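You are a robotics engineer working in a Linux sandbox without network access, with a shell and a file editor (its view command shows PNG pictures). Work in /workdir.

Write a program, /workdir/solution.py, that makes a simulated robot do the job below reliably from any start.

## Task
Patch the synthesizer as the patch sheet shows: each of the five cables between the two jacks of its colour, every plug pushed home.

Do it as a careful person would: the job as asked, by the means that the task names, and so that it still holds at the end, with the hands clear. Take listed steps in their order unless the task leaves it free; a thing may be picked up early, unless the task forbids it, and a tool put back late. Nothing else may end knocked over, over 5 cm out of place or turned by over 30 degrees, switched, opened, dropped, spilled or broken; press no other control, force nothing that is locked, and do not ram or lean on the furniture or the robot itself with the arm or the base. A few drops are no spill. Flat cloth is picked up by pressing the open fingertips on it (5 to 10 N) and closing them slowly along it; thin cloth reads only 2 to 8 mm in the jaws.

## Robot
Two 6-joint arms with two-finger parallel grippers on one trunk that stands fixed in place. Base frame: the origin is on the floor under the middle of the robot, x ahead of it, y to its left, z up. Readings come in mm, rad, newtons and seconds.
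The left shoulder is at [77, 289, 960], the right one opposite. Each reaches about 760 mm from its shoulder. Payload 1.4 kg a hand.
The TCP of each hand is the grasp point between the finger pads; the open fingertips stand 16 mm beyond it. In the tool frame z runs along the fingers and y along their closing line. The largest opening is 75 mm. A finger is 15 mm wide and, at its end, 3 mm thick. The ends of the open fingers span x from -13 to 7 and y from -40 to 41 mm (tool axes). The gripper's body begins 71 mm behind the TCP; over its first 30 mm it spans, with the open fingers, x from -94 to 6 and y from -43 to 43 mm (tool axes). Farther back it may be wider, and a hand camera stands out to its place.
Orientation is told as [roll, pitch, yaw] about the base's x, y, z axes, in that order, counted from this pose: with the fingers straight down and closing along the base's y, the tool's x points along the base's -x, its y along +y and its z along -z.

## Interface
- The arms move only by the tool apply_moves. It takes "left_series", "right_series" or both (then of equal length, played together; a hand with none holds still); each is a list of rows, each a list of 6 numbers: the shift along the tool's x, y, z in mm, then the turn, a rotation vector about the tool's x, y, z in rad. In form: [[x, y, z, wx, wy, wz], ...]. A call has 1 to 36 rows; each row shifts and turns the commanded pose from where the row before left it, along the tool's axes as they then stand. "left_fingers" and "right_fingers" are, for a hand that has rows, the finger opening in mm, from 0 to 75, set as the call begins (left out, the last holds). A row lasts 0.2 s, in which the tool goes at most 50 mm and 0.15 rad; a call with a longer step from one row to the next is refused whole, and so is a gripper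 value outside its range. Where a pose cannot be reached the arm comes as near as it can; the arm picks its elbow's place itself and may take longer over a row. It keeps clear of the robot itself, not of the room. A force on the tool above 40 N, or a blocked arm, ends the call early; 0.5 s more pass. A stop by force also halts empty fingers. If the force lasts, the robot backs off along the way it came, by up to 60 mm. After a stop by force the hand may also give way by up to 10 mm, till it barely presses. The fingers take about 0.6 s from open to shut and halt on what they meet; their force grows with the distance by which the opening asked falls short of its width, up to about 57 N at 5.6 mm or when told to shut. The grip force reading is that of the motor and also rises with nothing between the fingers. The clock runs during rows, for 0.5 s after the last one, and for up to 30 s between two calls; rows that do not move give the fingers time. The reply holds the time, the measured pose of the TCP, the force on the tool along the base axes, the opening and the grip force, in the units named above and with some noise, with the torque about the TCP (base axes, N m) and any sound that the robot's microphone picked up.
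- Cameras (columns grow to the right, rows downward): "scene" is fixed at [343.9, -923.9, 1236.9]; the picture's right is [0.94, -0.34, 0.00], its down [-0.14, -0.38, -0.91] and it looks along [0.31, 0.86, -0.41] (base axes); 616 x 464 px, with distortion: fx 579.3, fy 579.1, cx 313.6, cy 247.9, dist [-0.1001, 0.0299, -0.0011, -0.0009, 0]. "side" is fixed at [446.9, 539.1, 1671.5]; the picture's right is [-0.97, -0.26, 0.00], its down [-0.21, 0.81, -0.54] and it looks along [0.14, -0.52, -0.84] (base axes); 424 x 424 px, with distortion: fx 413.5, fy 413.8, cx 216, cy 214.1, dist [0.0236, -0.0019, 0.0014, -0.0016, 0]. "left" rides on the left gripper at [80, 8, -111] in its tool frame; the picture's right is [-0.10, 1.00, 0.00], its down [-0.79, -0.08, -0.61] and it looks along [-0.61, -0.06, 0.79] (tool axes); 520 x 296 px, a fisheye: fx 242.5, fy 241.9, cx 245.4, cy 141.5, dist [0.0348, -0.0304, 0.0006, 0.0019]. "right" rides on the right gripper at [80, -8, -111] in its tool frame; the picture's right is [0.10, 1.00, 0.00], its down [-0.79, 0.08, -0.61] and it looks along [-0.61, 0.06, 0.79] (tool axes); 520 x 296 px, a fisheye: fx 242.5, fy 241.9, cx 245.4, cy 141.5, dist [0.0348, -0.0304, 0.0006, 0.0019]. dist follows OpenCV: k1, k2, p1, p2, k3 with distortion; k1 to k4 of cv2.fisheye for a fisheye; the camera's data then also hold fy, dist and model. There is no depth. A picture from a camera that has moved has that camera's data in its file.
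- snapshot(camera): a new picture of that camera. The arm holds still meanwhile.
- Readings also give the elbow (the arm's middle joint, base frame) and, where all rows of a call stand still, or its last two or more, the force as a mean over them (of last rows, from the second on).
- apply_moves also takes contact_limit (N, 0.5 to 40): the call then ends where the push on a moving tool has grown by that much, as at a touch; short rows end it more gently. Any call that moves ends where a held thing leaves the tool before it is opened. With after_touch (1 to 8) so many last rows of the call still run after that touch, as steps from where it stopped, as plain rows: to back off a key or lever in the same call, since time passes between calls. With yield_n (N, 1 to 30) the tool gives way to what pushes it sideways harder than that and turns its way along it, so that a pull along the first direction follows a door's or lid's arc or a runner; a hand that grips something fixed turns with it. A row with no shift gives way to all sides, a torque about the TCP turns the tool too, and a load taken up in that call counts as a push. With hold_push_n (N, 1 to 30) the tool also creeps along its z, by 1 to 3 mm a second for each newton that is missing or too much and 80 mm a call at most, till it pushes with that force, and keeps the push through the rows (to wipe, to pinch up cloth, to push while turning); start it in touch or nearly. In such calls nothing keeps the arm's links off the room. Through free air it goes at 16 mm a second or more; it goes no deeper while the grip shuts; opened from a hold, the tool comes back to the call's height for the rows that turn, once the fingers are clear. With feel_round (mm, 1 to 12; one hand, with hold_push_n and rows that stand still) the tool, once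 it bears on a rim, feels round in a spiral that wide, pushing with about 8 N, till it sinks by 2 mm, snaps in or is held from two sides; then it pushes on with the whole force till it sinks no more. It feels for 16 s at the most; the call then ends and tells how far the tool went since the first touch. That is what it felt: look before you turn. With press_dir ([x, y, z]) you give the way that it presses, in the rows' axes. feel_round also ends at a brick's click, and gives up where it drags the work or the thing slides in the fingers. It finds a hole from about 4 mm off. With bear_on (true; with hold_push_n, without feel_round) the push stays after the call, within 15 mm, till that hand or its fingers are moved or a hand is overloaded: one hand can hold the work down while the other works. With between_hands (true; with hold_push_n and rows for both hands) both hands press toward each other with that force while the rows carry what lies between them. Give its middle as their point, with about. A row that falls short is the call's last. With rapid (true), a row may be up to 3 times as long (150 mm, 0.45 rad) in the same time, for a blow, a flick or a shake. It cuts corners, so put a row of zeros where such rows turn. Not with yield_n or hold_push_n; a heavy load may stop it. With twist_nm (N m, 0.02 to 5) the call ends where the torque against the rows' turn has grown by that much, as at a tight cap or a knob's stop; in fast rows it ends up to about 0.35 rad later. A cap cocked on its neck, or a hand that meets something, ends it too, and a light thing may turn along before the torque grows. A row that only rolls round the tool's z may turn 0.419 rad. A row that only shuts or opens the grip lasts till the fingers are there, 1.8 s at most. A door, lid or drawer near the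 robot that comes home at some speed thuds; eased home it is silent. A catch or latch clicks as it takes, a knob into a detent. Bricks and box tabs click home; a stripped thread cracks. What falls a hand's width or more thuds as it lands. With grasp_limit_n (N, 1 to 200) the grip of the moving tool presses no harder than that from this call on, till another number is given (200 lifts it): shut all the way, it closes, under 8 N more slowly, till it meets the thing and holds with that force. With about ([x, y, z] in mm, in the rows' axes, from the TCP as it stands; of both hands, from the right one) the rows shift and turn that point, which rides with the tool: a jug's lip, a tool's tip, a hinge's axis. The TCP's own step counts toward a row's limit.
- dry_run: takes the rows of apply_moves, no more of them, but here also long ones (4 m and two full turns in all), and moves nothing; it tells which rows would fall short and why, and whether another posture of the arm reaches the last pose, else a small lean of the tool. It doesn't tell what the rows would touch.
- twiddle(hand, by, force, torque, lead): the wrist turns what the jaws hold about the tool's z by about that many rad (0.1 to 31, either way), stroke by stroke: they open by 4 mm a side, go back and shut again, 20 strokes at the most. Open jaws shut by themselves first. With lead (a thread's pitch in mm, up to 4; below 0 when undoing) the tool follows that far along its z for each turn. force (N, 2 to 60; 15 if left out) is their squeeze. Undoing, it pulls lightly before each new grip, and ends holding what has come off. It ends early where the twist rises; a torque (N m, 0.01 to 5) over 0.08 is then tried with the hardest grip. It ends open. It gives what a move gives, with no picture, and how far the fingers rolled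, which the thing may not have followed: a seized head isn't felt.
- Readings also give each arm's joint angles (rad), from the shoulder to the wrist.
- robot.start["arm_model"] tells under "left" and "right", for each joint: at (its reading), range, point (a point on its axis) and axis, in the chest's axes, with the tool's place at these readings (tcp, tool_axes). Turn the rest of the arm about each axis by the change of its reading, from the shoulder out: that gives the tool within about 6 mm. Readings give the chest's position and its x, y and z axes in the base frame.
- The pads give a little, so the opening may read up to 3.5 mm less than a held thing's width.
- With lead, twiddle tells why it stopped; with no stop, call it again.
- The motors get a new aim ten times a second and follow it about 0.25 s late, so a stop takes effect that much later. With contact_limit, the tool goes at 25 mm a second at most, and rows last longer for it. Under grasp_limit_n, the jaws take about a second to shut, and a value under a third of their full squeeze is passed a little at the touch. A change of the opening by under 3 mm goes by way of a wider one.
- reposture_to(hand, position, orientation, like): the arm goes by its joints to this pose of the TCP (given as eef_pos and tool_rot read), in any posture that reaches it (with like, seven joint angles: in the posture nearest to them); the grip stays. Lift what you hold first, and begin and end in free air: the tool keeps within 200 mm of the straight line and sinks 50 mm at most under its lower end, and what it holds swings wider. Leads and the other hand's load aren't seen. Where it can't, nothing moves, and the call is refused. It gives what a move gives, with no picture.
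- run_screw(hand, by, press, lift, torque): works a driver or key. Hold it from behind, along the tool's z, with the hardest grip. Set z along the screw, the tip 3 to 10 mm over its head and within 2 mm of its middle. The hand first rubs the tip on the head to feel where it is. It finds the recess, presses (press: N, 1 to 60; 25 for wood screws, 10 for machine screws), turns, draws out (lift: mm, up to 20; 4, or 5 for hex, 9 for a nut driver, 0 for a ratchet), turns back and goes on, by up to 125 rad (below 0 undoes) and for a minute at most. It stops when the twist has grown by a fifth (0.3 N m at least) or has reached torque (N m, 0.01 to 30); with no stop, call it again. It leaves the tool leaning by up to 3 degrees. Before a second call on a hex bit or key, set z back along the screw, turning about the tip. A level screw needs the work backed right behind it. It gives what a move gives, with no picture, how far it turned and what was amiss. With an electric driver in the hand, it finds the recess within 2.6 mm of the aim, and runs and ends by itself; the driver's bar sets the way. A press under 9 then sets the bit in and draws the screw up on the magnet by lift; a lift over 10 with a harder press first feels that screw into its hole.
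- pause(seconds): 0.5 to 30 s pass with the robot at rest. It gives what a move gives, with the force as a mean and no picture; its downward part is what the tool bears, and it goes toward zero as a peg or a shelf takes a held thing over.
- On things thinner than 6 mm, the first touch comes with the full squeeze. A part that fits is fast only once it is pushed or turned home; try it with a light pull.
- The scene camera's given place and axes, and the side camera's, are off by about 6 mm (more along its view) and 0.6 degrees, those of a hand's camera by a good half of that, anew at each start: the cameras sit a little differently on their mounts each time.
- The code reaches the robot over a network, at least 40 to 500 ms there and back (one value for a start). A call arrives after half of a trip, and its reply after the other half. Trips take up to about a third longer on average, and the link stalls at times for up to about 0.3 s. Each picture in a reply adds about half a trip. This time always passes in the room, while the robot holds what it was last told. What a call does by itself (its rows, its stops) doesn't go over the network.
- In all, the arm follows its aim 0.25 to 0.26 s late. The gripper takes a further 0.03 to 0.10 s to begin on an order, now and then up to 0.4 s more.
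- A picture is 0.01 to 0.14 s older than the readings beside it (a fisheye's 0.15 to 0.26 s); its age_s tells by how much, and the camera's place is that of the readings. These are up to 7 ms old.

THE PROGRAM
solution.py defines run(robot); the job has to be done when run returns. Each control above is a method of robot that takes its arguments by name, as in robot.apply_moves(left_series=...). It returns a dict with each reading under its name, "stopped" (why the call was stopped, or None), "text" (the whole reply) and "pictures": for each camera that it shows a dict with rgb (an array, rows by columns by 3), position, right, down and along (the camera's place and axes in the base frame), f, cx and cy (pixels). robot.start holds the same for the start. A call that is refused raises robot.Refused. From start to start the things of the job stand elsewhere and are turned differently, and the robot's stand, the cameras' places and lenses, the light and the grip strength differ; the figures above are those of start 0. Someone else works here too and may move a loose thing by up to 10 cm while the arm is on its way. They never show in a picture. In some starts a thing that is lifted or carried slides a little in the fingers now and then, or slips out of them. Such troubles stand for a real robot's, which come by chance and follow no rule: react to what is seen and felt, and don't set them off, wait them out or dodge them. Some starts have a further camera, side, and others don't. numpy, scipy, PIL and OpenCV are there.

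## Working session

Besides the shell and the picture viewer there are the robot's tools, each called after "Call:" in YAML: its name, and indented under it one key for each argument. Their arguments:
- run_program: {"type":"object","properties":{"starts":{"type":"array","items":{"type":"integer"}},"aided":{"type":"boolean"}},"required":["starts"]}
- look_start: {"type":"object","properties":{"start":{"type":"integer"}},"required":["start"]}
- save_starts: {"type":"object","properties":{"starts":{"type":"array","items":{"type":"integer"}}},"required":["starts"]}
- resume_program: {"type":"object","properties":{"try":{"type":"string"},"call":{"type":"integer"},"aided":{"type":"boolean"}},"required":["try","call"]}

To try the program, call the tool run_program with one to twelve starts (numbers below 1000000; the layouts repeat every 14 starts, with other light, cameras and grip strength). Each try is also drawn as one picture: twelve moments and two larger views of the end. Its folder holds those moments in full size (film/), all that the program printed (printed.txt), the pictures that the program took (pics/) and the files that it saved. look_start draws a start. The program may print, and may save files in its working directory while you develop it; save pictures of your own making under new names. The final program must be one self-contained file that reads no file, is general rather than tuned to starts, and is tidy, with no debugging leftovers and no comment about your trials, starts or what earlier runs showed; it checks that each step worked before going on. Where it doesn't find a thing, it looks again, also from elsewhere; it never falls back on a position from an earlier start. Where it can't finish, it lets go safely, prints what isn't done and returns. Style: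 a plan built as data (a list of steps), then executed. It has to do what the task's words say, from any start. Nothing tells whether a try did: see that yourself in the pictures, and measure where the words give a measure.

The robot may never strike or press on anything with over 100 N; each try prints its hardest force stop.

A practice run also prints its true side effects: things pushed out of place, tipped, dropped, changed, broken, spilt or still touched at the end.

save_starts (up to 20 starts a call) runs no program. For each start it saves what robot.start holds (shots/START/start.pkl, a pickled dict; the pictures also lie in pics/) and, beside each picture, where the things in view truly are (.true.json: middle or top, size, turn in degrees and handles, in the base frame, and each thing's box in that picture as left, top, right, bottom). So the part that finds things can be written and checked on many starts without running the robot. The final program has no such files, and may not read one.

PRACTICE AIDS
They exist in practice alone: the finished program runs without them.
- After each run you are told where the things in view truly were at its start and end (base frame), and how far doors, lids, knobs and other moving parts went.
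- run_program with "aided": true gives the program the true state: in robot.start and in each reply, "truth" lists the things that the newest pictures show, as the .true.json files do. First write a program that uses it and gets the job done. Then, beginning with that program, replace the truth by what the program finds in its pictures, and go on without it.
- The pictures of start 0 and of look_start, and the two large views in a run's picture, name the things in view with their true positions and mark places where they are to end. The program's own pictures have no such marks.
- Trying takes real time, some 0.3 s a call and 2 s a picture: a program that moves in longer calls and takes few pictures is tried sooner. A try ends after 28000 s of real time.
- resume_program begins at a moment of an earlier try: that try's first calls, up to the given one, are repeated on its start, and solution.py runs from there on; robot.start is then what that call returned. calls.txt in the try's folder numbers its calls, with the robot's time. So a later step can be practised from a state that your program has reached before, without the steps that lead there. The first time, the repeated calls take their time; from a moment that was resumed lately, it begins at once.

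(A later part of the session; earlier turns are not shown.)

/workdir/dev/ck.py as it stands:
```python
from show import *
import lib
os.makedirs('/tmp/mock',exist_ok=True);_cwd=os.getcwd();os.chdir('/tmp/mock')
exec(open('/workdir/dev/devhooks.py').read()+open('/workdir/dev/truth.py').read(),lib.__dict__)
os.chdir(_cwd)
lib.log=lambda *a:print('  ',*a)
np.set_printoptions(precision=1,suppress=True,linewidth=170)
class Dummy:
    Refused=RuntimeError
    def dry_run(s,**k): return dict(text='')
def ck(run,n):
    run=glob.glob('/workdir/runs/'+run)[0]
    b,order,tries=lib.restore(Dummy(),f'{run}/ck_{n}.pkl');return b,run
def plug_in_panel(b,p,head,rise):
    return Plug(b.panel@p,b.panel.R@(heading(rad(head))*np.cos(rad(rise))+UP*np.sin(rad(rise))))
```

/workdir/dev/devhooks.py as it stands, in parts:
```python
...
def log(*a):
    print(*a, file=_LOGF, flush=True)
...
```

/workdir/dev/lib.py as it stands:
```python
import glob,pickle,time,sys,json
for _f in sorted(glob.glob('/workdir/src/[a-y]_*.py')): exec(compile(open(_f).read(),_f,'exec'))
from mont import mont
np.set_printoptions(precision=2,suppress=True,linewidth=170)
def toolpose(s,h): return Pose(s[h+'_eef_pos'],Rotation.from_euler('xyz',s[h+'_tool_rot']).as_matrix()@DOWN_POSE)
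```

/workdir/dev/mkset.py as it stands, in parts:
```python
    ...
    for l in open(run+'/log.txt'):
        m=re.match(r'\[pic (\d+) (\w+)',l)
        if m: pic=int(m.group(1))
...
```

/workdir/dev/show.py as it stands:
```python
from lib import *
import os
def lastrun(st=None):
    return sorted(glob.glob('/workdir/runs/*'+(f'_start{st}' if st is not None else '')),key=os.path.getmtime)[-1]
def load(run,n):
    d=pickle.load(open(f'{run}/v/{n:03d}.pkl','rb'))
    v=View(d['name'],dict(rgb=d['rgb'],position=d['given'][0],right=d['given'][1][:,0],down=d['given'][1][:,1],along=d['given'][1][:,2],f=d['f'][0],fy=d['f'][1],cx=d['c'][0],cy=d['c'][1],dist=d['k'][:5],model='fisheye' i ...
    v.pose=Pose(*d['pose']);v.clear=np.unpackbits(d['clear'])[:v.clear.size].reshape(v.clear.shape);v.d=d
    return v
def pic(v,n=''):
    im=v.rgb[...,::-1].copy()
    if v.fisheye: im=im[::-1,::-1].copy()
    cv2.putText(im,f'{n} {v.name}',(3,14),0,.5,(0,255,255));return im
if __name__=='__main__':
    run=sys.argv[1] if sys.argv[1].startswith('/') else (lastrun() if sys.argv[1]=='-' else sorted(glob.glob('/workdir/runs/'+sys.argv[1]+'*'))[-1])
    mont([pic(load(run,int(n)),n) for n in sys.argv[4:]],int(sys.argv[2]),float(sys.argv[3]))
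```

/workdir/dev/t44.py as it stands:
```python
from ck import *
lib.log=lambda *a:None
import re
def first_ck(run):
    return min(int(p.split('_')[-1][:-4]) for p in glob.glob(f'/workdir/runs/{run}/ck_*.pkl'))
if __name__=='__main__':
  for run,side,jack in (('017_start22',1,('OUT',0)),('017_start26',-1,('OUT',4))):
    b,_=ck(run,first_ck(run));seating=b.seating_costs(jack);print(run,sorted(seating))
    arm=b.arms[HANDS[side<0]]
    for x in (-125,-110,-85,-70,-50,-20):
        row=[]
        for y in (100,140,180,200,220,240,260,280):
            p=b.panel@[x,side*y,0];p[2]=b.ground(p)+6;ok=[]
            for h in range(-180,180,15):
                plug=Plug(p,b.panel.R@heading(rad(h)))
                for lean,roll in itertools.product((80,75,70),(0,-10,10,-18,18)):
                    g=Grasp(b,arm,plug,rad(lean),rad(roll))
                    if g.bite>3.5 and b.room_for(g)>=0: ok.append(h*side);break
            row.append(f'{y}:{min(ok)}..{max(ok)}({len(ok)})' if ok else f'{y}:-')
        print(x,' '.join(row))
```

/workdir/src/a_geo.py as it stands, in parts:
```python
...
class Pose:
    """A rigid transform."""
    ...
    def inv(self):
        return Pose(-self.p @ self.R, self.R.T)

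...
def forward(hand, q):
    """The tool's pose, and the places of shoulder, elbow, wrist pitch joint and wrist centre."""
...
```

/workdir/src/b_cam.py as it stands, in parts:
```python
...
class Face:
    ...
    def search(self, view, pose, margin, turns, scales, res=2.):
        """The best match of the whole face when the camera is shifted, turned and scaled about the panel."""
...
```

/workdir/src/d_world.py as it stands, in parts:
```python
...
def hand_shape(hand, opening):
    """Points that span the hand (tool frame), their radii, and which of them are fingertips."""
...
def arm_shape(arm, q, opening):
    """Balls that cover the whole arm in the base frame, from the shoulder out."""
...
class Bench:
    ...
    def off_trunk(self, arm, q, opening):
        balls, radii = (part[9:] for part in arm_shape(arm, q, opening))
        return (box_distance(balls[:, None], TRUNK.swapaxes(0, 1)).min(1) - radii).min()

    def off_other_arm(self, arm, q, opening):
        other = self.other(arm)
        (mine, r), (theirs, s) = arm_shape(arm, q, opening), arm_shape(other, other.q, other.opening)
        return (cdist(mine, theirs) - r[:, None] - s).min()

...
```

```bash
cd /workdir/dev; cat > t46.py <<'E'
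from show import *
for a in sys.argv[1:]:
    r,c,n0,n1=a.split(':');run=glob.glob('/workdir/runs/'+r)[0];print(r)
    for n in range(int(n0),int(n1)+1):
        d=pickle.load(open(f'{run}/v/{n:03d}.pkl','rb'));P=Pose(*d['panel']).inv()
        if d['truth']: print(' ',n,d['name'],[(np.round(P@np.array(t['centre'])).astype(int).tolist(),int(t['yaw']),t['tilt']) for t in d['truth'] if t['name']==c+' patch plug'])
E
python t46.py 017_start14:purple:60:66 017_start15:purple:67:73 017_start20:purple:68:73 017_start22:purple:50:60; python show.py 017_start15 3 .8 67 68 69 70 71 72
```

```text
017_start14
  60 scene [([-119, -250, 310], -89, 90), ([-58, -243, -26], 90, 10)]
  61 scene [([-69, -249, 262], -89, 90), ([-45, -240, -33], 77, 48)]
  62 scene [([-10, -250, 207], -89, 90), ([-39, -242, -42], 66, 72)]
  63 scene [([42, -251, 157], -89, 90), ([-36, -241, -44], 86, 89)]
  64 scene [([-36, -327, -42], 87, 102), ([-38, -249, -44], 80, 90)]
  65 right [([-36, -327, -42], 87, 102), ([-38, -249, -44], 80, 90)]
  66 right [([-36, -327, -42], 87, 102), ([-38, -249, -44], 80, 90)]
017_start15
  67 scene [([-119, -248, 309], -91, 93), ([-56, -243, -30], 74, 7)]
  68 scene [([-70, -249, 260], -92, 93), ([-43, -240, -36], 69, 42)]
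  69 scene [([-10, -248, 204], -92, 93), ([-36, -242, -45], 59, 72)]
  70 scene [([39, -248, 154], -92, 93), ([-34, -241, -48], 78, 87)]
  71 scene [([-36, -326, -46], 86, 101), ([-35, -247, -48], 84, 90)]
  72 right [([-36, -326, -46], 86, 101), ([-35, -247, -48], 84, 90)]
  73 right [([-36, -326, -46], 86, 101), ([-35, -247, -48], 84, 90)]
017_start20
  68 scene [([-69, -244, -21], 170, 3), ([-79, -313, 310], -14, 66)]
  69 scene [([-60, -237, -30], 168, 34), ([-60, -305, 259], -14, 68)]
  70 scene [([-52, -234, -39], 172, 66), ([-31, -299, 204], -14, 70)]
  71 scene [([-49, -235, -42], -138, 73), ([19, -297, 154], -14, 70)]
  72 scene [([-44, -241, -44], -57, 90), ([-35, -322, -42], -59, 75)]
  73 right [([-44, -241, -44], -57, 90), ([-35, -322, -42], -59, 75)]
017_start22
  50 right [([166, -80, -49], -44, 90), ([209, -81, -49], -44, 90)]
  51 right [([166, -80, -49], -44, 90), ([209, -81, -49], -44, 90)]
  52 right [([166, -80, -49], -44, 90), ([209, -81, -49], -44, 90)]
  53 right [([166, -80, -49], -44, 90), ([209, -81, -49], -44, 90)]
  54 right [([166, -80, -49], -44, 90), ([209, -81, -49], -44, 90)]
  55 right [([166, -80, -49], -44, 90), ([209, -81, -49], -44, 90)]
  56 right [([166, -80, -49], -44, 90), ([209, -81, -49], -44, 90)]
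  57 left [([166, -80, -49], -44, 90), ([209, -81, -49], -44, 90)]
  58 left [([166, -80, -49], -44, 90), ([209, -81, -49], -44, 90)]
  59 right [([166, -80, -49], -44, 90), ([209, -81, -49], -44, 90)]
  60 scene [([166, -80, -49], -44, 90), ([209, -81, -49], -44, 90)]
```

View /workdir/dev/m.png

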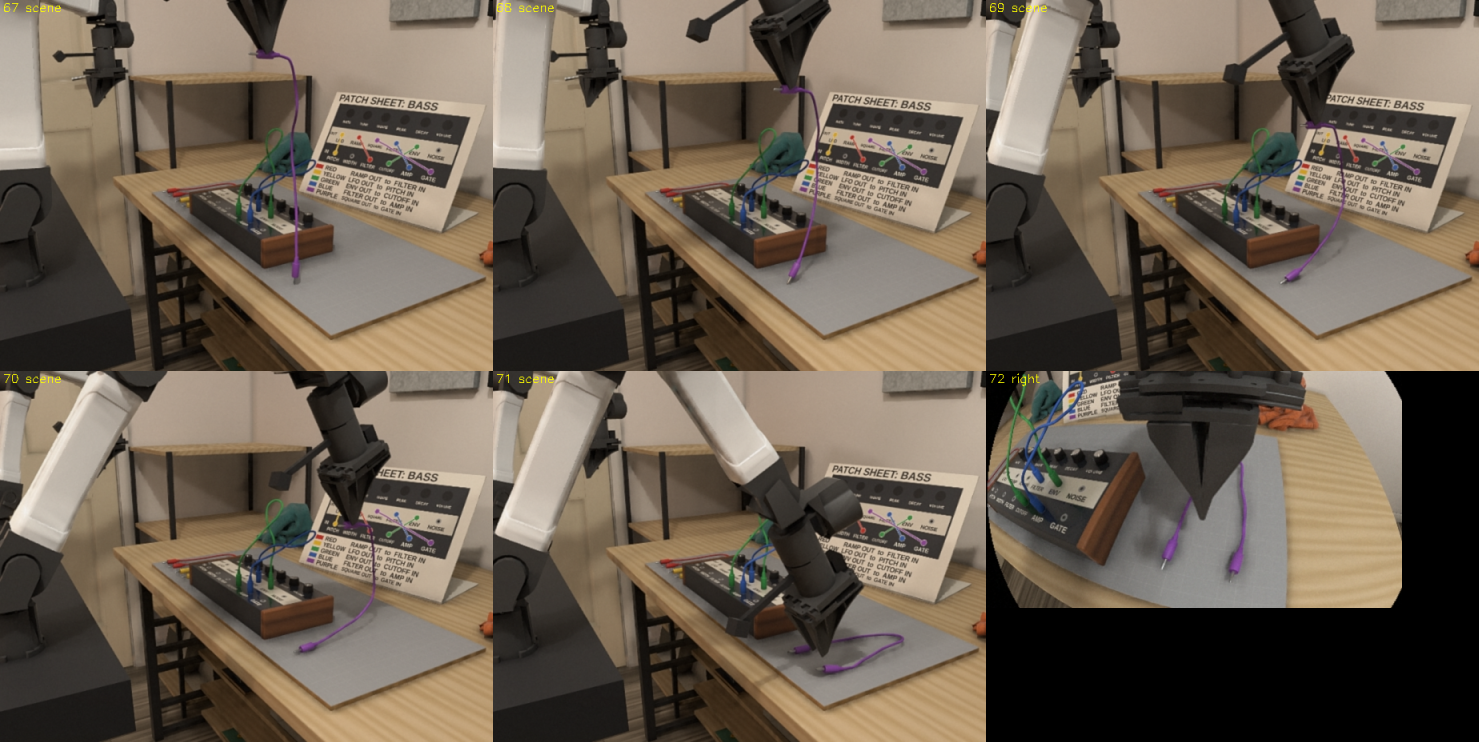

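```bash
cd /workdir; grep -rn "leant" runs/017*/log.txt runs/017*/printed.txt | cut -c1-260 | head; echo; grep -h "TEXT" runs/017*/log.txt | sed 's/[0-9.]\+/N/g' | cut -c1-130 | sort | uniq -c | sort -rn | head -20; echo; grep -h -A1 '^gap' runs/01[4-7]*/log.txt | grep -v '^--' | awk '/^gap/{g=$(NF-4);e=$(NF-2)} /TRUE gap/{print $3, g, e}' | sort -n | awk '{printf "%s:%s(%s) ",$1,$2,$3}'
```

```text
runs/017_start17/log.txt:884:   TEXT ['the left forearm leant on something, up to 8 N']
runs/017_start17/log.txt:888:   TEXT ['the left forearm leant on something, up to 6 N']
runs/017_start26/log.txt:727:   TEXT ['the left forearm leant on something, up to 15 N']

     82    TEXT ['heard: snap']
     10    TEXT ['left hand would fall short: row N (row N: the arm would meet the other arm; short by N mm and N rad; another posture of 
      8    TEXT ['left hand would fall short: row N, N, N, N, N (row N: the arm would meet the other arm; short by N mm and N rad; another
      7    TEXT ['right hand would fall short: row N, N (row N: the arm would meet the other arm; short by N mm and N rad; no clear postur
      7    TEXT ['right hand would fall short: row N (row N: the arm would meet the other arm; short by N mm and N rad; no clear posture r
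      7    TEXT ['left hand would fall short: row N, N, N (row N: the arm would meet the other arm; short by N mm and N rad; another postu
      7    TEXT ['left hand would fall short: row N (row N: the arm would meet the other arm; short by N mm and N rad; no clear posture re
      4    TEXT ['left hand would fall short: row N, N (row N: the arm would meet the other arm; short by N mm and N rad; another posture 
      3    TEXT ['the left forearm leant on something, up to N N']
      3    TEXT ['left hand would fall short: row N, N, N, N (row N: the arm would meet the other arm; short by N mm and N rad; no clear p
      3    TEXT ['left hand would fall short: row N, N (row N: the arm would meet the other arm; short by N mm and N rad; no clear posture
      2    TEXT ['stopped in row N (right hand): the force on the tool passed its limit at N N (the readings are from after the stop); the
      2    TEXT ['left hand would fall short: row N, N, N, N, N, N, N, N, N, N, N, N, N, N (row N: the arm would meet the other arm; short
      2    TEXT ['heard: pop']
      1    TEXT ['stopped in row N (right hand): the held thing left the tool; the commanded pose is now the measured one']
      1    TEXT ['left hand would fall short: row N, N, N, N, N, N, N, N, N, N, N, N, N (row N: the arm would meet the other arm; short by
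      1    TEXT ['left hand would fall short: row N, N, N, N (row N: the arm would meet the other arm; short by N mm and N rad; another po
      1    TEXT ['left hand would fall short: row N, N, N (row N: the arm would meet the other arm; short by N mm and N rad; no clear post
      1    TEXT ['heard: thud']

0.0:-0.1(0.52) 0.0:-0.1(0.67) 0.0:-0.2(0.61) 0.0:-0.2(1.09) 0.0:-0.3(0.31) 0.0:-0.3(0.46) 0.0:-0.3(0.73) 0.0:-0.4(0.78) 0.0:-0.5(0.33) 0.0:-0.5(0.94) 0.0:-0.5(1.34) 0.0:-0.6(0.62) 0.0:-0.7(0.62) 0.0:-0.7(0.68) 0.0:-0.7(0.87) 0.0:-0.7(1.11) 0.0:-0.8(0.12) 0.0:-0.8(0.38) 0.0:-0.8(0.87) 0.0:-0.9(0.05) 0.0:-1.2(0.75) 0.0:-1.2(0.84) 0.0:-1.3(0.66) 0.0:-1.3(0.82) 0.0:-1.4(0.34) 0.0:-1.4(0.67) 0.0:-1.4(0.90) 0.0:-1.5(0.76) 0.0:-1.7(1.48) 0.0:-1.9(0.56) 0.0:-3.8(-0.03) 0.0:-5.7(-0.04) 0.0:-7.4(-0.05) 0.0:-7.5(-0.03) 0.0:-7.5(-0.06) 0.0:-7.7(0.10) 0.0:-8.3(-0.05) 0.0:-8.7(-0.08) 0.0:0.0(0.00) 0.0:0.0(0.00) 0.0:0.0(0.00) 0.0:0.0(0.00) 0.0:0.0(0.00) 0.0:0.0(0.00) 0.0:0.0(0.52) 0.0:0.2(0.72) 0.0:0.3(0.59) 0.0:0.3(1.43) 0.0:0.4(0.65) 0.0:0.4(0.73) 0.0:0.5(0.62) 0.0:0.5(0.73) 0.0:0.7(0.05) 0.0:0.7(0.87) 0.0:0.8(0.65) 0.0:0.8(1.27) 0.0:0.8(1.31) 0.0:0.9(0.09) 0.0:0.9(0.81) 0.0:0.9(1.34) 0.0:0.9(1.38) 0.0:1.0(-0.01) 0.0:1.0(0.74) 0.0:1.0(0.86) 0.0:1.0(1.29) 0.0:1.0(1.30) 0.0:1.0(1.38) 0.0:1.1(0.53) 0.0:1.1(0.65) 0.0:1.1(0.82) 0.0:1.1(1.28) 0.0:1.1(1.29) 0.0:1.1(1.30) 0.0:1.1(1.31) 0.0:1.2(0.40) 0.0:1.2(0.44) 0.0:1.2(0.76) 0.0:1.2(0.81) 0.0:1.2(0.83) 0.0:1.3(0.71) 0.0:1.3(1.32) 0.0:1.4(0.64) 0.0:1.4(0.95) 0.0:1.4(1.61) 0.0:1.6(0.62) 0.0:1.6(0.68) 0.0:1.7(0.70) 0.0:1.7(0.78) 0.0:1.7(1.19) 0.0:1.9(0.15) 0.0:1.9(0.72) 0.0:1.9(0.77) 0.0:1.9(1.06) 0.0:2.1(0.88) 0.0:2.1(0.98) 0.0:2.2(0.38) 0.0:2.2(0.70) 0.0:2.2(0.93) 0.0:2.2(0.95) 0.0:2.3(0.50) 0.0:2.4(0.40) 0.0:2.5(0.77) 0.0:2.9(-0.39) 0.0:2.9(0.56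) 0.0:3.0(0.74) 0.0:4.3(0.06) 0.0:5.8(0.34) 0.0:5.8(0.40) 0.0:5.8(0.46) 0.0:6.0(0.45) 0.0:6.3(0.38) 1.0:-0.0(0.00) 1.0:0.0(0.00) 1.0:0.0(0.00) 1.0:0.5(0.82) 1.0:0.6(0.62) 1.0:0.6(0.63) 1.0:0.8(0.63) 1.0:0.8(0.65) 1.0:1.5(0.05) 1.0:1.5(0.18) 1.0:1.6(0.51) 1.0:1.8(0.77) 1.0:1.9(0.90) 1.0:2.1(0.95) 1.0:2.2(0.80) 1.0:2.3(0.11) 1.0:2.4(0.31) 1.0:2.5(1.10) 1.0:2.7(0.83) 1.0:3.0(0.29) 1.0:4.1(0.50) 1.0:4.1(0.76) 1.0:5.8(0.00) 2.0:-6.7(-0.19) 2.0:2.7(0.70) 2.0:3.3(0.79) 4.0:4.3(0.78) 4.0:4.7(0.71) 4.0:5.0(0.07) 4.0:5.0(0.47) 4.0:7.3(-2.00) 5.0:6.5(0.82) 5.0:6.9(1.01) 5.0:7.9(0.42) 7.0:9.1(0.69) 
```

```bash
cd /workdir; n=$(grep -n 'does not snap' runs/017_start18/log.txt | head -1 | cut -d: -f1); sed -n "$((n-112)),$((n-70))p" runs/017_start18/log.txt | grep -v '^\[pic\|terms' | cut -c1-170 | tr -s ' '
```

```text
 right t=282.3 rows=5 at=[ 464.7 -344.4 798.3] err=[-0.9 -0. -2.2] F=[ 0.8 -0.2 -1.5] w=10.4 {} 
 INHAND tip [34.7 -0.2 11.8] model [30.3 0. 14.6] lean 83.3 ERR [-1.7 -3.7 3.3]
mouth turn 0.0 1.5888421662743388
brushing route 10
 right t=290.4 rows=33 at=[512. -74.3 866.7] err=[-0.9 -2. -1.7] F=[-0.9 -0.4 0.6] w=10.4 {} 
 right t=292.4 rows=7 at=[511.8 -73.5 843.7] err=[-1.2 -1.2 -0.7] F=[-1.9 -1.1 1.2] w=10.4 {} 
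 left t=297.1 rows=18 at=[552.5 17. 897.6] err=[1.7 0.4 1.7] F=[-3.9 0.3 -0.4] w=0.0 {} 
look left (20, array([-0.2, 0.4, 0.2, -0. , 0.2, -0.1]))
hold [31.8 -1.1 13. ] was [30.3 0. 14.6] lean 83.9 side 0.8 [np.True_] from [-10.3 193.7 125.4]
 INHAND tip [30.2 -2.8 14.1] model [31.8 -1.1 13. ] lean 83.0 ERR [ 1.4 -1.7 1.4]
 left t=302.2 rows=14 at=[460.9 104.7 895.9] err=[ 0.8 -1.1 0.1] F=[0.5 0.3 0.2] w=0.0 {} 
look left (26, array([ 0.2, 0.2, -0.4, -0. , -0. , 0. ]))
hold [31.2 -1. 13.2] was [31.8 -1.1 13. ] lean 82.7 side 1.5 [np.True_, np.True_] from [-194.5 149.4 124.3]
 INHAND tip [30.2 -2.8 14.1] model [31.2 -1. 13.2] lean 83.0 ERR [ 1.1 -1.9 0.9]
 right t=305.7 rows=7 at=[511.3 -71.6 831.6] err=[-1.7 0.6 -1.9] F=[-0.7 0.3 1.2] w=10.4 {} 
 right t=307.9 rows=7 at=[512.5 -72.3 834.4] err=[-1.8 0.4 -0.7] F=[-1.9 -0.4 0.8] w=10.4 {} 
look left (21, array([-0.1, 0.4, -0.7, -0. , -0. , -0. ]))
hold [30.6 -0.9 12.7] was [31.2 -1. 13.2] lean 84.7 side 1.9 [np.True_, np.True_] from [-194.4 149. 124.5]
 INHAND tip [29.4 -2.4 13.5] model [30.6 -0.9 12.7] lean 84.0 ERR [ 1. -1.6 1. ]
 right t=311.6 rows=9 at=[512.2 -73.3 824.4] err=[ 2.1 2.2 14.2] F=[-4.9 -1.4 7.1] w=10.4 {} 
enter tip [ 0.4 -0.7 -3. ] [-4.9 -1.4 7.1]
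 right t=313.6 rows=6 at=[510.9 -71.6 834.7] err=[-1.3 1.7 -1.7] F=[ 1.3 -0.2 -1.9] w=10.4 {} 
mouth turn 0.0 3.3280923321518863
 right t=315.3 rows=4 at=[511.9 -71.9 843.3] err=[-1.5 0.5 -0.5] F=[ 1. 0.9 -1.5] w=10.4 {} 
 left t=319.2 rows=14 at=[553.1 17.8 898.2] err=[ 1.9 -0.5 2.3] F=[ 1.7 -0.3 -0.4] w=0.0 {} 
look left (19, array([ 0.2, 0.5, 0.4, -0.1, 0.1, -0.1]))
hold [32. -2.4 13.2] was [30.6 -0.9 12.7] lean 82.9 side 3.0 [np.True_] from [-10.1 194. 126.1]
 INHAND tip [30.5 -1.7 13. ] model [32. -2.4 13.2] lean 84.5 ERR [-0.1 0.6 1.6]
 left t=324.2 rows=14 at=[462.1 106.2 895.5] err=[ 1.1 -0.8 -0.3] F=[ 1.8 -0.9 -0.5] w=0.0 {} 
look left (24, array([-0.3, 0. , -0.3, 0. , -0. , 0.1]))
hold [31.4 -1.6 13.2] was [32. -2.4 13.2] lean 82.9 side 4.1 [np.True_, np.True_] from [-192.5 150.2 123.3]
 INHAND tip [30.5 -1.7 13. ] model [31.4 -1.6 13.2] lean 84.5 ERR [-0.1 -0.1 0.9]
```

```bash
cd /workdir; n=$(grep -n 'does not snap' runs/017_start18/log.txt | head -1 | cut -d: -f1); sed -n "$((n-70)),$((n))p" runs/017_start18/log.txt | grep  '^push\|^enter\|^regrip\|TEXT' | cut -c1-100 | tr -s ' ' | head -14; for a in 17:878,889 26:720,728; do sed -n "${a#*:}p" runs/017_start${a%:*}/log.txt | grep -v '^\[pic\|terms' | cut -c1-150| tr -s ' '; echo; done
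```

```text
enter tip [-0.4 -0.5 -8.1] [-1.9 -1.1 4.5]
push 5 tip [-2.2 1.2 -9.9] [6.3 1.2 2.9] 0
regrip [-0.8 -0.1 -0.6]
push 5 tip [ -3.6 1.8 -10.9] [ 2. -0.8 1.5] 0
push 8 tip [ -4.3 1.7 -13.8] [ 0.3 -0.4 7. ] 0
push 11 tip [ -4.9 0.3 -18.7] [1.9 0.3 8. ] 0
push 14 tip [ -6.6 1.1 -21.4] [5.7 2.8 7.4] 0
push 17 tip [ -8.4 -0.1 -23.6] [ 3.2 2.2 11.7] 0
regrip [-0.5 -0.3 0.6]
push 5 tip [ -5.8 3.3 -11.2] [3.5 1. 3.6] 0
push 8 tip [ -6.6 3.2 -12.8] [-0.3 -0.2 7.8] 0
push 11 tip [ -7.1 2.1 -14.6] [-0.7 -0.9 11.4] 0
push 14 tip [ -7.2 1.2 -16. ] [-2.9 -0.9 17.1] 0
push 17 tip [ -8.3 -0.6 -18.3] [-3.2 -1.2 19.9] 0
 TEXT ['heard: snap']
 left t=1227.7 rows=4 at=[506.2 75.2 815.2] err=[ 40.7 -20.9 47.1] F=[ 0.5 -0.8 14.2] w=10.5 {} 
push 17 tip [ -5.3 2.7 -19.3] [ 0.5 -0.8 14.2] 1
 left t=1230.1 rows=5 at=[511.2 73.3 822.6] err=[0.3 1.4 1.8] F=[-2.3 0.7 -0.4] w=10.5 {} 
 left t=1232.2 rows=5 at=[512. 73.2 823.4] err=[1.2 1.3 2.6] F=[ 0.1 -0.1 0.6] w=20.6 {'left_fingers': 20.0} 
 left t=1234.3 rows=4 at=[493.3 74.7 840.4] err=[2.1 0.3 2.4] F=[ 1.5 -1.1 -0.8] w=20.6 {} 
 TEXT ['the left forearm leant on something, up to 8 N']
 left t=1236.7 rows=5 at=[475.4 82.3 891.7] err=[-4.9 6.9 -9.7] F=[ 0.9 1.6 -3.3] w=20.6 {} 
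CHECKPOINT 658 10
========= a yellow plug into IN jack 1
 TEXT ['the left forearm leant on something, up to 6 N']
 right t=1242.2 rows=17 at=[ 319.2 -460.8 988.7] err=[-0.7 -0.7 0.6] F=[-1.9 1.8 -1.1] w=0.0 {} 

 INHAND tip [39. 0.1 16.6] model [30.3 0. 13.4] lean 86.3 ERR [-8.2 -3.5 -2.6]
mouth turn 0.0 1.6196517962236465
brushing route 40
 right t=893.4 rows=46 at=[ 468.5 -123.7 936. ] err=[-39.9 29.2 68.1] F=[-0.5 0.3 0.1] w=10.4 {} 
 right t=896.0 rows=46 at=[ 512.1 -150. 868.3] err=[ 1.2 1.8 -0.4] F=[-0.5 -0.2 0.6] w=10.4 {} 
 right t=897.9 rows=7 at=[ 513.7 -151.2 844.1] err=[ 2.8 0.6 -0.6] F=[-0.4 -0.2 1.6] w=10.4 {} 
 TEXT ['the left forearm leant on something, up to 15 N']
 left t=903.7 rows=23 at=[ 337.5 -144.1 899.7] err=[-1.8 1.7 3.1] F=[-0.2 0.2 -0.2] w=0.0 {} 
```

```bash
cd /workdir/dev; sed -n 728,730p ../runs/017_start26/log.txt | cut -c1-100; cat > t47.py <<'E'
from ck import *
def report(b):
    for a in b.arms.values():
        t,j=lib.forward(a.hand,a.q);pts,r,_=lib.hand_shape(a.hand,10);P=t@pts
        fore=np.linspace(j[1],j[2],20);d=cdist(P[:-3],fore).min(1)-r[:-3]
        print(a.hand,'q',np.degrees(a.q),'hand-forearm',round(d.min()),pts[d.argmin()],'trunk',round(b.off_trunk(a,a.q,10)),'other',round(b.off_other_arm(a,a.q,10)),'joints',np.round(j[1:]).tolist())
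b,_=ck('017_start17',658);report(b)
run=glob.glob('/workdir/runs/017_start26')[0]
import re
n=int(re.search(r'pic (\d+)',''.join(open(run+'/log.txt').readlines()[727:732])).group(1));d=load(run,n).d
for h,a in b.arms.items(): a.q=d['arms'][h]['q']
report(b)
E
python t47.py; grep -h 'fall short' ../runs/017_start26/log.txt | head -3 | cut -c1-400
```

```text
  left t=903.7 rows=23 at=[ 337.5 -144.1  899.7] err=[-1.8  1.7  3.1] F=[-0.2  0.2 -0.2] w=0.0 {} 
[pic 105 left]
look left (19, array([-0.3, -1.5,  2.5, -0.4,  0.1,  0.1]))
left q [-34.9  20.9 123.5 -19.2  28.  -13.9] hand-forearm 121 [   0.    0. -121.] trunk 142 other 37 joints [[154.0, 235.0, 1207.0], [311.0, 125.0, 1042.0], [360.0, 91.0, 1000.0]]
right q [ 42.9  19.7 107.8  24.4 -31.5  42.1] hand-forearm 126 [   0.    0. -121.] trunk 91 other 37 joints [[140.0, -226.0, 1209.0], [309.0, -69.0, 1107.0], [335.0, -45.0, 1042.0]]
left q [-59.6  44.3  63.5  47.9  14.  -28.7] hand-forearm 123 [   0.    0. -121.] trunk 97 other 20 joints [[163.0, 124.0, 1149.0], [291.0, -93.0, 1131.0], [306.0, -120.0, 1064.0]]
right q [  7.5  36.2 137.8 -74.1  35.6  -5.8] hand-forearm 118 [   0.    0. -121.] trunk 103 other 20 joints [[234.0, -277.0, 1173.0], [319.0, -266.0, 936.0], [391.0, -256.0, 923.0]]
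   TEXT ['left hand would fall short: row 4 (row 4: the arm would meet the other arm; short by 10.0 mm and 0.0 rad; no clear posture reaches the last pose from here; it does with the tool turned by [-0.105, -0.052, -0.227] rad about the base axes)']
   TEXT ['left hand would fall short: row 21 (row 21: the arm would meet the other arm; short by 15.0 mm and 0.035 rad; another posture of the arm reaches the last pose)']
   TEXT ['left hand would fall short: row 20 (row 20: the arm would meet the other arm; short by 17.0 mm and 0.035 rad; another posture of the arm reaches the last pose)']
```

```bash
cd /workdir/dev; cat >> t47.py <<'E'
def closest(b):
    (A,r),(B,s)=[lib.arm_shape(a,a.q,10) for a in b.arms.values()]
    D=cdist(A,B)-r[:,None]-s
    i,j=np.unravel_index(D.argmin(),D.shape);print('overall',i,j,len(A),A[i],B[j],D.min())
    D=D[6:12];i,j=np.unravel_index(D.argmin(),D.shape);print('left forearm',i,j,A[6+i],B[j],D.min())
closest(b);b,_=ck('017_start17',658);closest(b)
E
python t47.py | tail -4; cat > t48.py <<'E'
from ck import *
from t44 import first_ck
R=[]
for run in sorted(glob.glob('/workdir/runs/017*')):
    b,_=ck(run.split('/')[-1],first_ck(run.split('/')[-1]));out=[]
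    for f in sorted(glob.glob(run+'/v/[0-9]*.pkl')):
        d=pickle.load(open(f,'rb'))
        for h,a in b.arms.items(): a.q=d['arms'][h]['q']
        (A,r),(B,s)=[lib.arm_shape(a,a.q,10) for a in b.arms.values()];D=cdist(A,B)-r[:,None]-s
        m=min(D[:18].min(),D[:,:18].min())
        if m<70: out.append(round(m))
    print(run[-2:],sorted(out))
E
python t48.py | cut -c1-200
```

```text
overall 38 95 116 [ 365.9 -160.3  984.9] [ 386.4 -171.8  970.4] 19.655273897027165
left forearm 5 7 [ 274.5  -94.  1134.3] [ 237.3 -273.  1125.6] 98.93575389955367
overall 91 94 116 [ 426.4   38.8 1020.2] [ 422.7   -5.5 1013.5] 37.02702790734219
left forearm 5 115 [ 296.9  123.6 1046.1] [ 292.3  -34.7 1069.3] 76.02561411717645
14 [38, 46, 48, 49, 50, 50, 51, 52, 53, 54, 55, 55, 56, 57, 60, 61, 64, 65, 67, 69, 69, 69]
15 [45, 46, 46, 47, 48, 49, 49, 50, 52, 53, 54, 54, 54, 56, 57, 58, 59, 59, 59, 61, 61, 61, 62, 62, 63, 63, 63, 63, 64, 64, 65, 66, 66, 67, 68, 69, 69, 69]
17 [38, 41, 41, 41, 48, 49, 49, 53, 57, 58, 61, 62, 62, 63, 63, 64, 64, 64, 65, 70]
18 [67]
19 [43, 54, 55, 56, 57, 60, 65, 65]
20 [26, 27, 28, 36, 39, 40, 41, 42, 43, 43, 46, 46, 46, 46, 47, 47, 48, 49, 49, 50, 52, 53, 54, 57, 57, 58, 58, 60, 61, 63, 63, 64, 64, 65, 65, 66, 67, 68, 68, 69, 69]
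21 [44, 45, 45, 48, 48, 48, 50, 51, 51, 52, 52, 52, 52, 53, 53, 54, 56, 57, 57, 59, 59, 59, 59, 62, 65, 65, 66]
22 [23, 23, 48, 59, 64, 66, 67]
23 [40, 40, 40, 46, 51, 53, 53, 53, 54, 54, 55, 55, 56, 56, 57, 57, 58, 58, 59, 61, 62, 62, 64, 65, 66, 66, 67, 67, 69, 69]
24 [28, 38, 38, 40, 41, 41, 41, 41, 43, 45, 48, 52, 52, 55, 56, 56, 57, 60, 61, 61, 65, 70]
25 [30, 30, 32, 36, 37, 43, 45, 45, 46, 47, 48, 48, 51, 59, 60, 61, 62, 63, 63, 65, 65, 67, 67, 69, 69]
26 [39, 42, 46, 47, 48, 49, 50, 55, 56, 58, 59, 59, 61, 61, 63, 68, 69]
```

View /workdir/start0/pics/000_side.png

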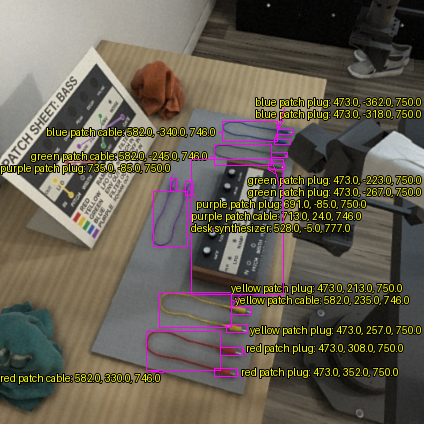

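```bash
cd /workdir; for r in runs/017*; do awk -v r=${r##*t} '/^=====/{s=$3" "$6$8} /^grasp/{g=g" |"$2" "$4" b"$10" "$12} /^CHECKP/{g="";h=""} /^hold/{h=$0} /INHAND/{t=$0} /sits too badly/{sub(/was.*lean/,"lean",h); sub(/\[np.*/,"",h); sub(/model.*lean/,"lean",t);sub(/ERR.*/,"",t); print r,s,g,h,t}' $r/log.txt | tr -s ' '; done; for r in runs/017*; do grep -h TROUBLE $r/log.txt; done | cut -c1-45 | sort | uniq -c | sort -rn
```

```text
20 purple IN6 |right 60 b6.0 True |right 80 b6.0 True hold [30.4 7.9 7.1] lean 91.7 side -0.0 INHAND tip [33.9 -0.4 13.8] lean 86.6 
21 purple IN6 |right 75 b6.0 True hold [10.4 -3.1 25.6] lean 61.6 side 0.6 INHAND tip [27.9 -8.2 15.3] lean 92.0 
23 blue OUT4 |right 80 b6.0 True hold [29.1 0.8 13.6] lean 91.5 side 1.2 INHAND tip [27.6 -0.2 13.8] lean 89.0 
23 purple IN6 |right 80 b4.4 True hold [37.1 0.1 14.5] lean 94.1 side 1.2 INHAND tip [35.3 -2.2 25.5] lean 66.8 
23 purple OUT3 |right 80 b3.9 True hold [34. 0.9 14.9] lean 91.7 side 0.2 INHAND tip [33.3 4.1 18.6] lean 81.0 
24 blue OUT4 |right 80 b6.0 True hold [34. 1.2 10.6] lean 95.0 side 0.7 INHAND tip [32.4 -1.6 13.3] lean 90.0 
25 blue IN5 |right 70 b6.0 True hold [-3.2 -3.1 21.6] lean 45.6 side 2.9 INHAND tip [ 1.6 -1.9 22.3] lean 9.7 
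26 green OUT5 |right 80 b6.0 True hold [36.6 0. 8.4] lean 92.7 side 3.9 INHAND tip [35.9 2. 10. ] lean 86.4 
     13 TROUBLE the plug does not snap in
     11 TROUBLE the plug's body is not in the jaws (t
      8 TROUBLE the plug sits too badly in the hand t
      7 TROUBLE the plug does not show in the hand
      5 TROUBLE no loose purple plug is in sight
      5 TROUBLE no loose green plug is in sight
      5 TROUBLE no hand gets at the purple cable
      3 TROUBLE the plug is no longer where it was se
      2 TROUBLE the right arm finds no free way
      2 TROUBLE the plug has slipped
      2 TROUBLE the plug does not stand in its jack
      2 TROUBLE the pin does not find the jack
      1 TROUBLE the purple cable cannot be laid out a
      1 TROUBLE the left arm finds no free way
      1 TROUBLE no hand gets at the red plug
      1 TROUBLE no hand gets at the purple plug
```

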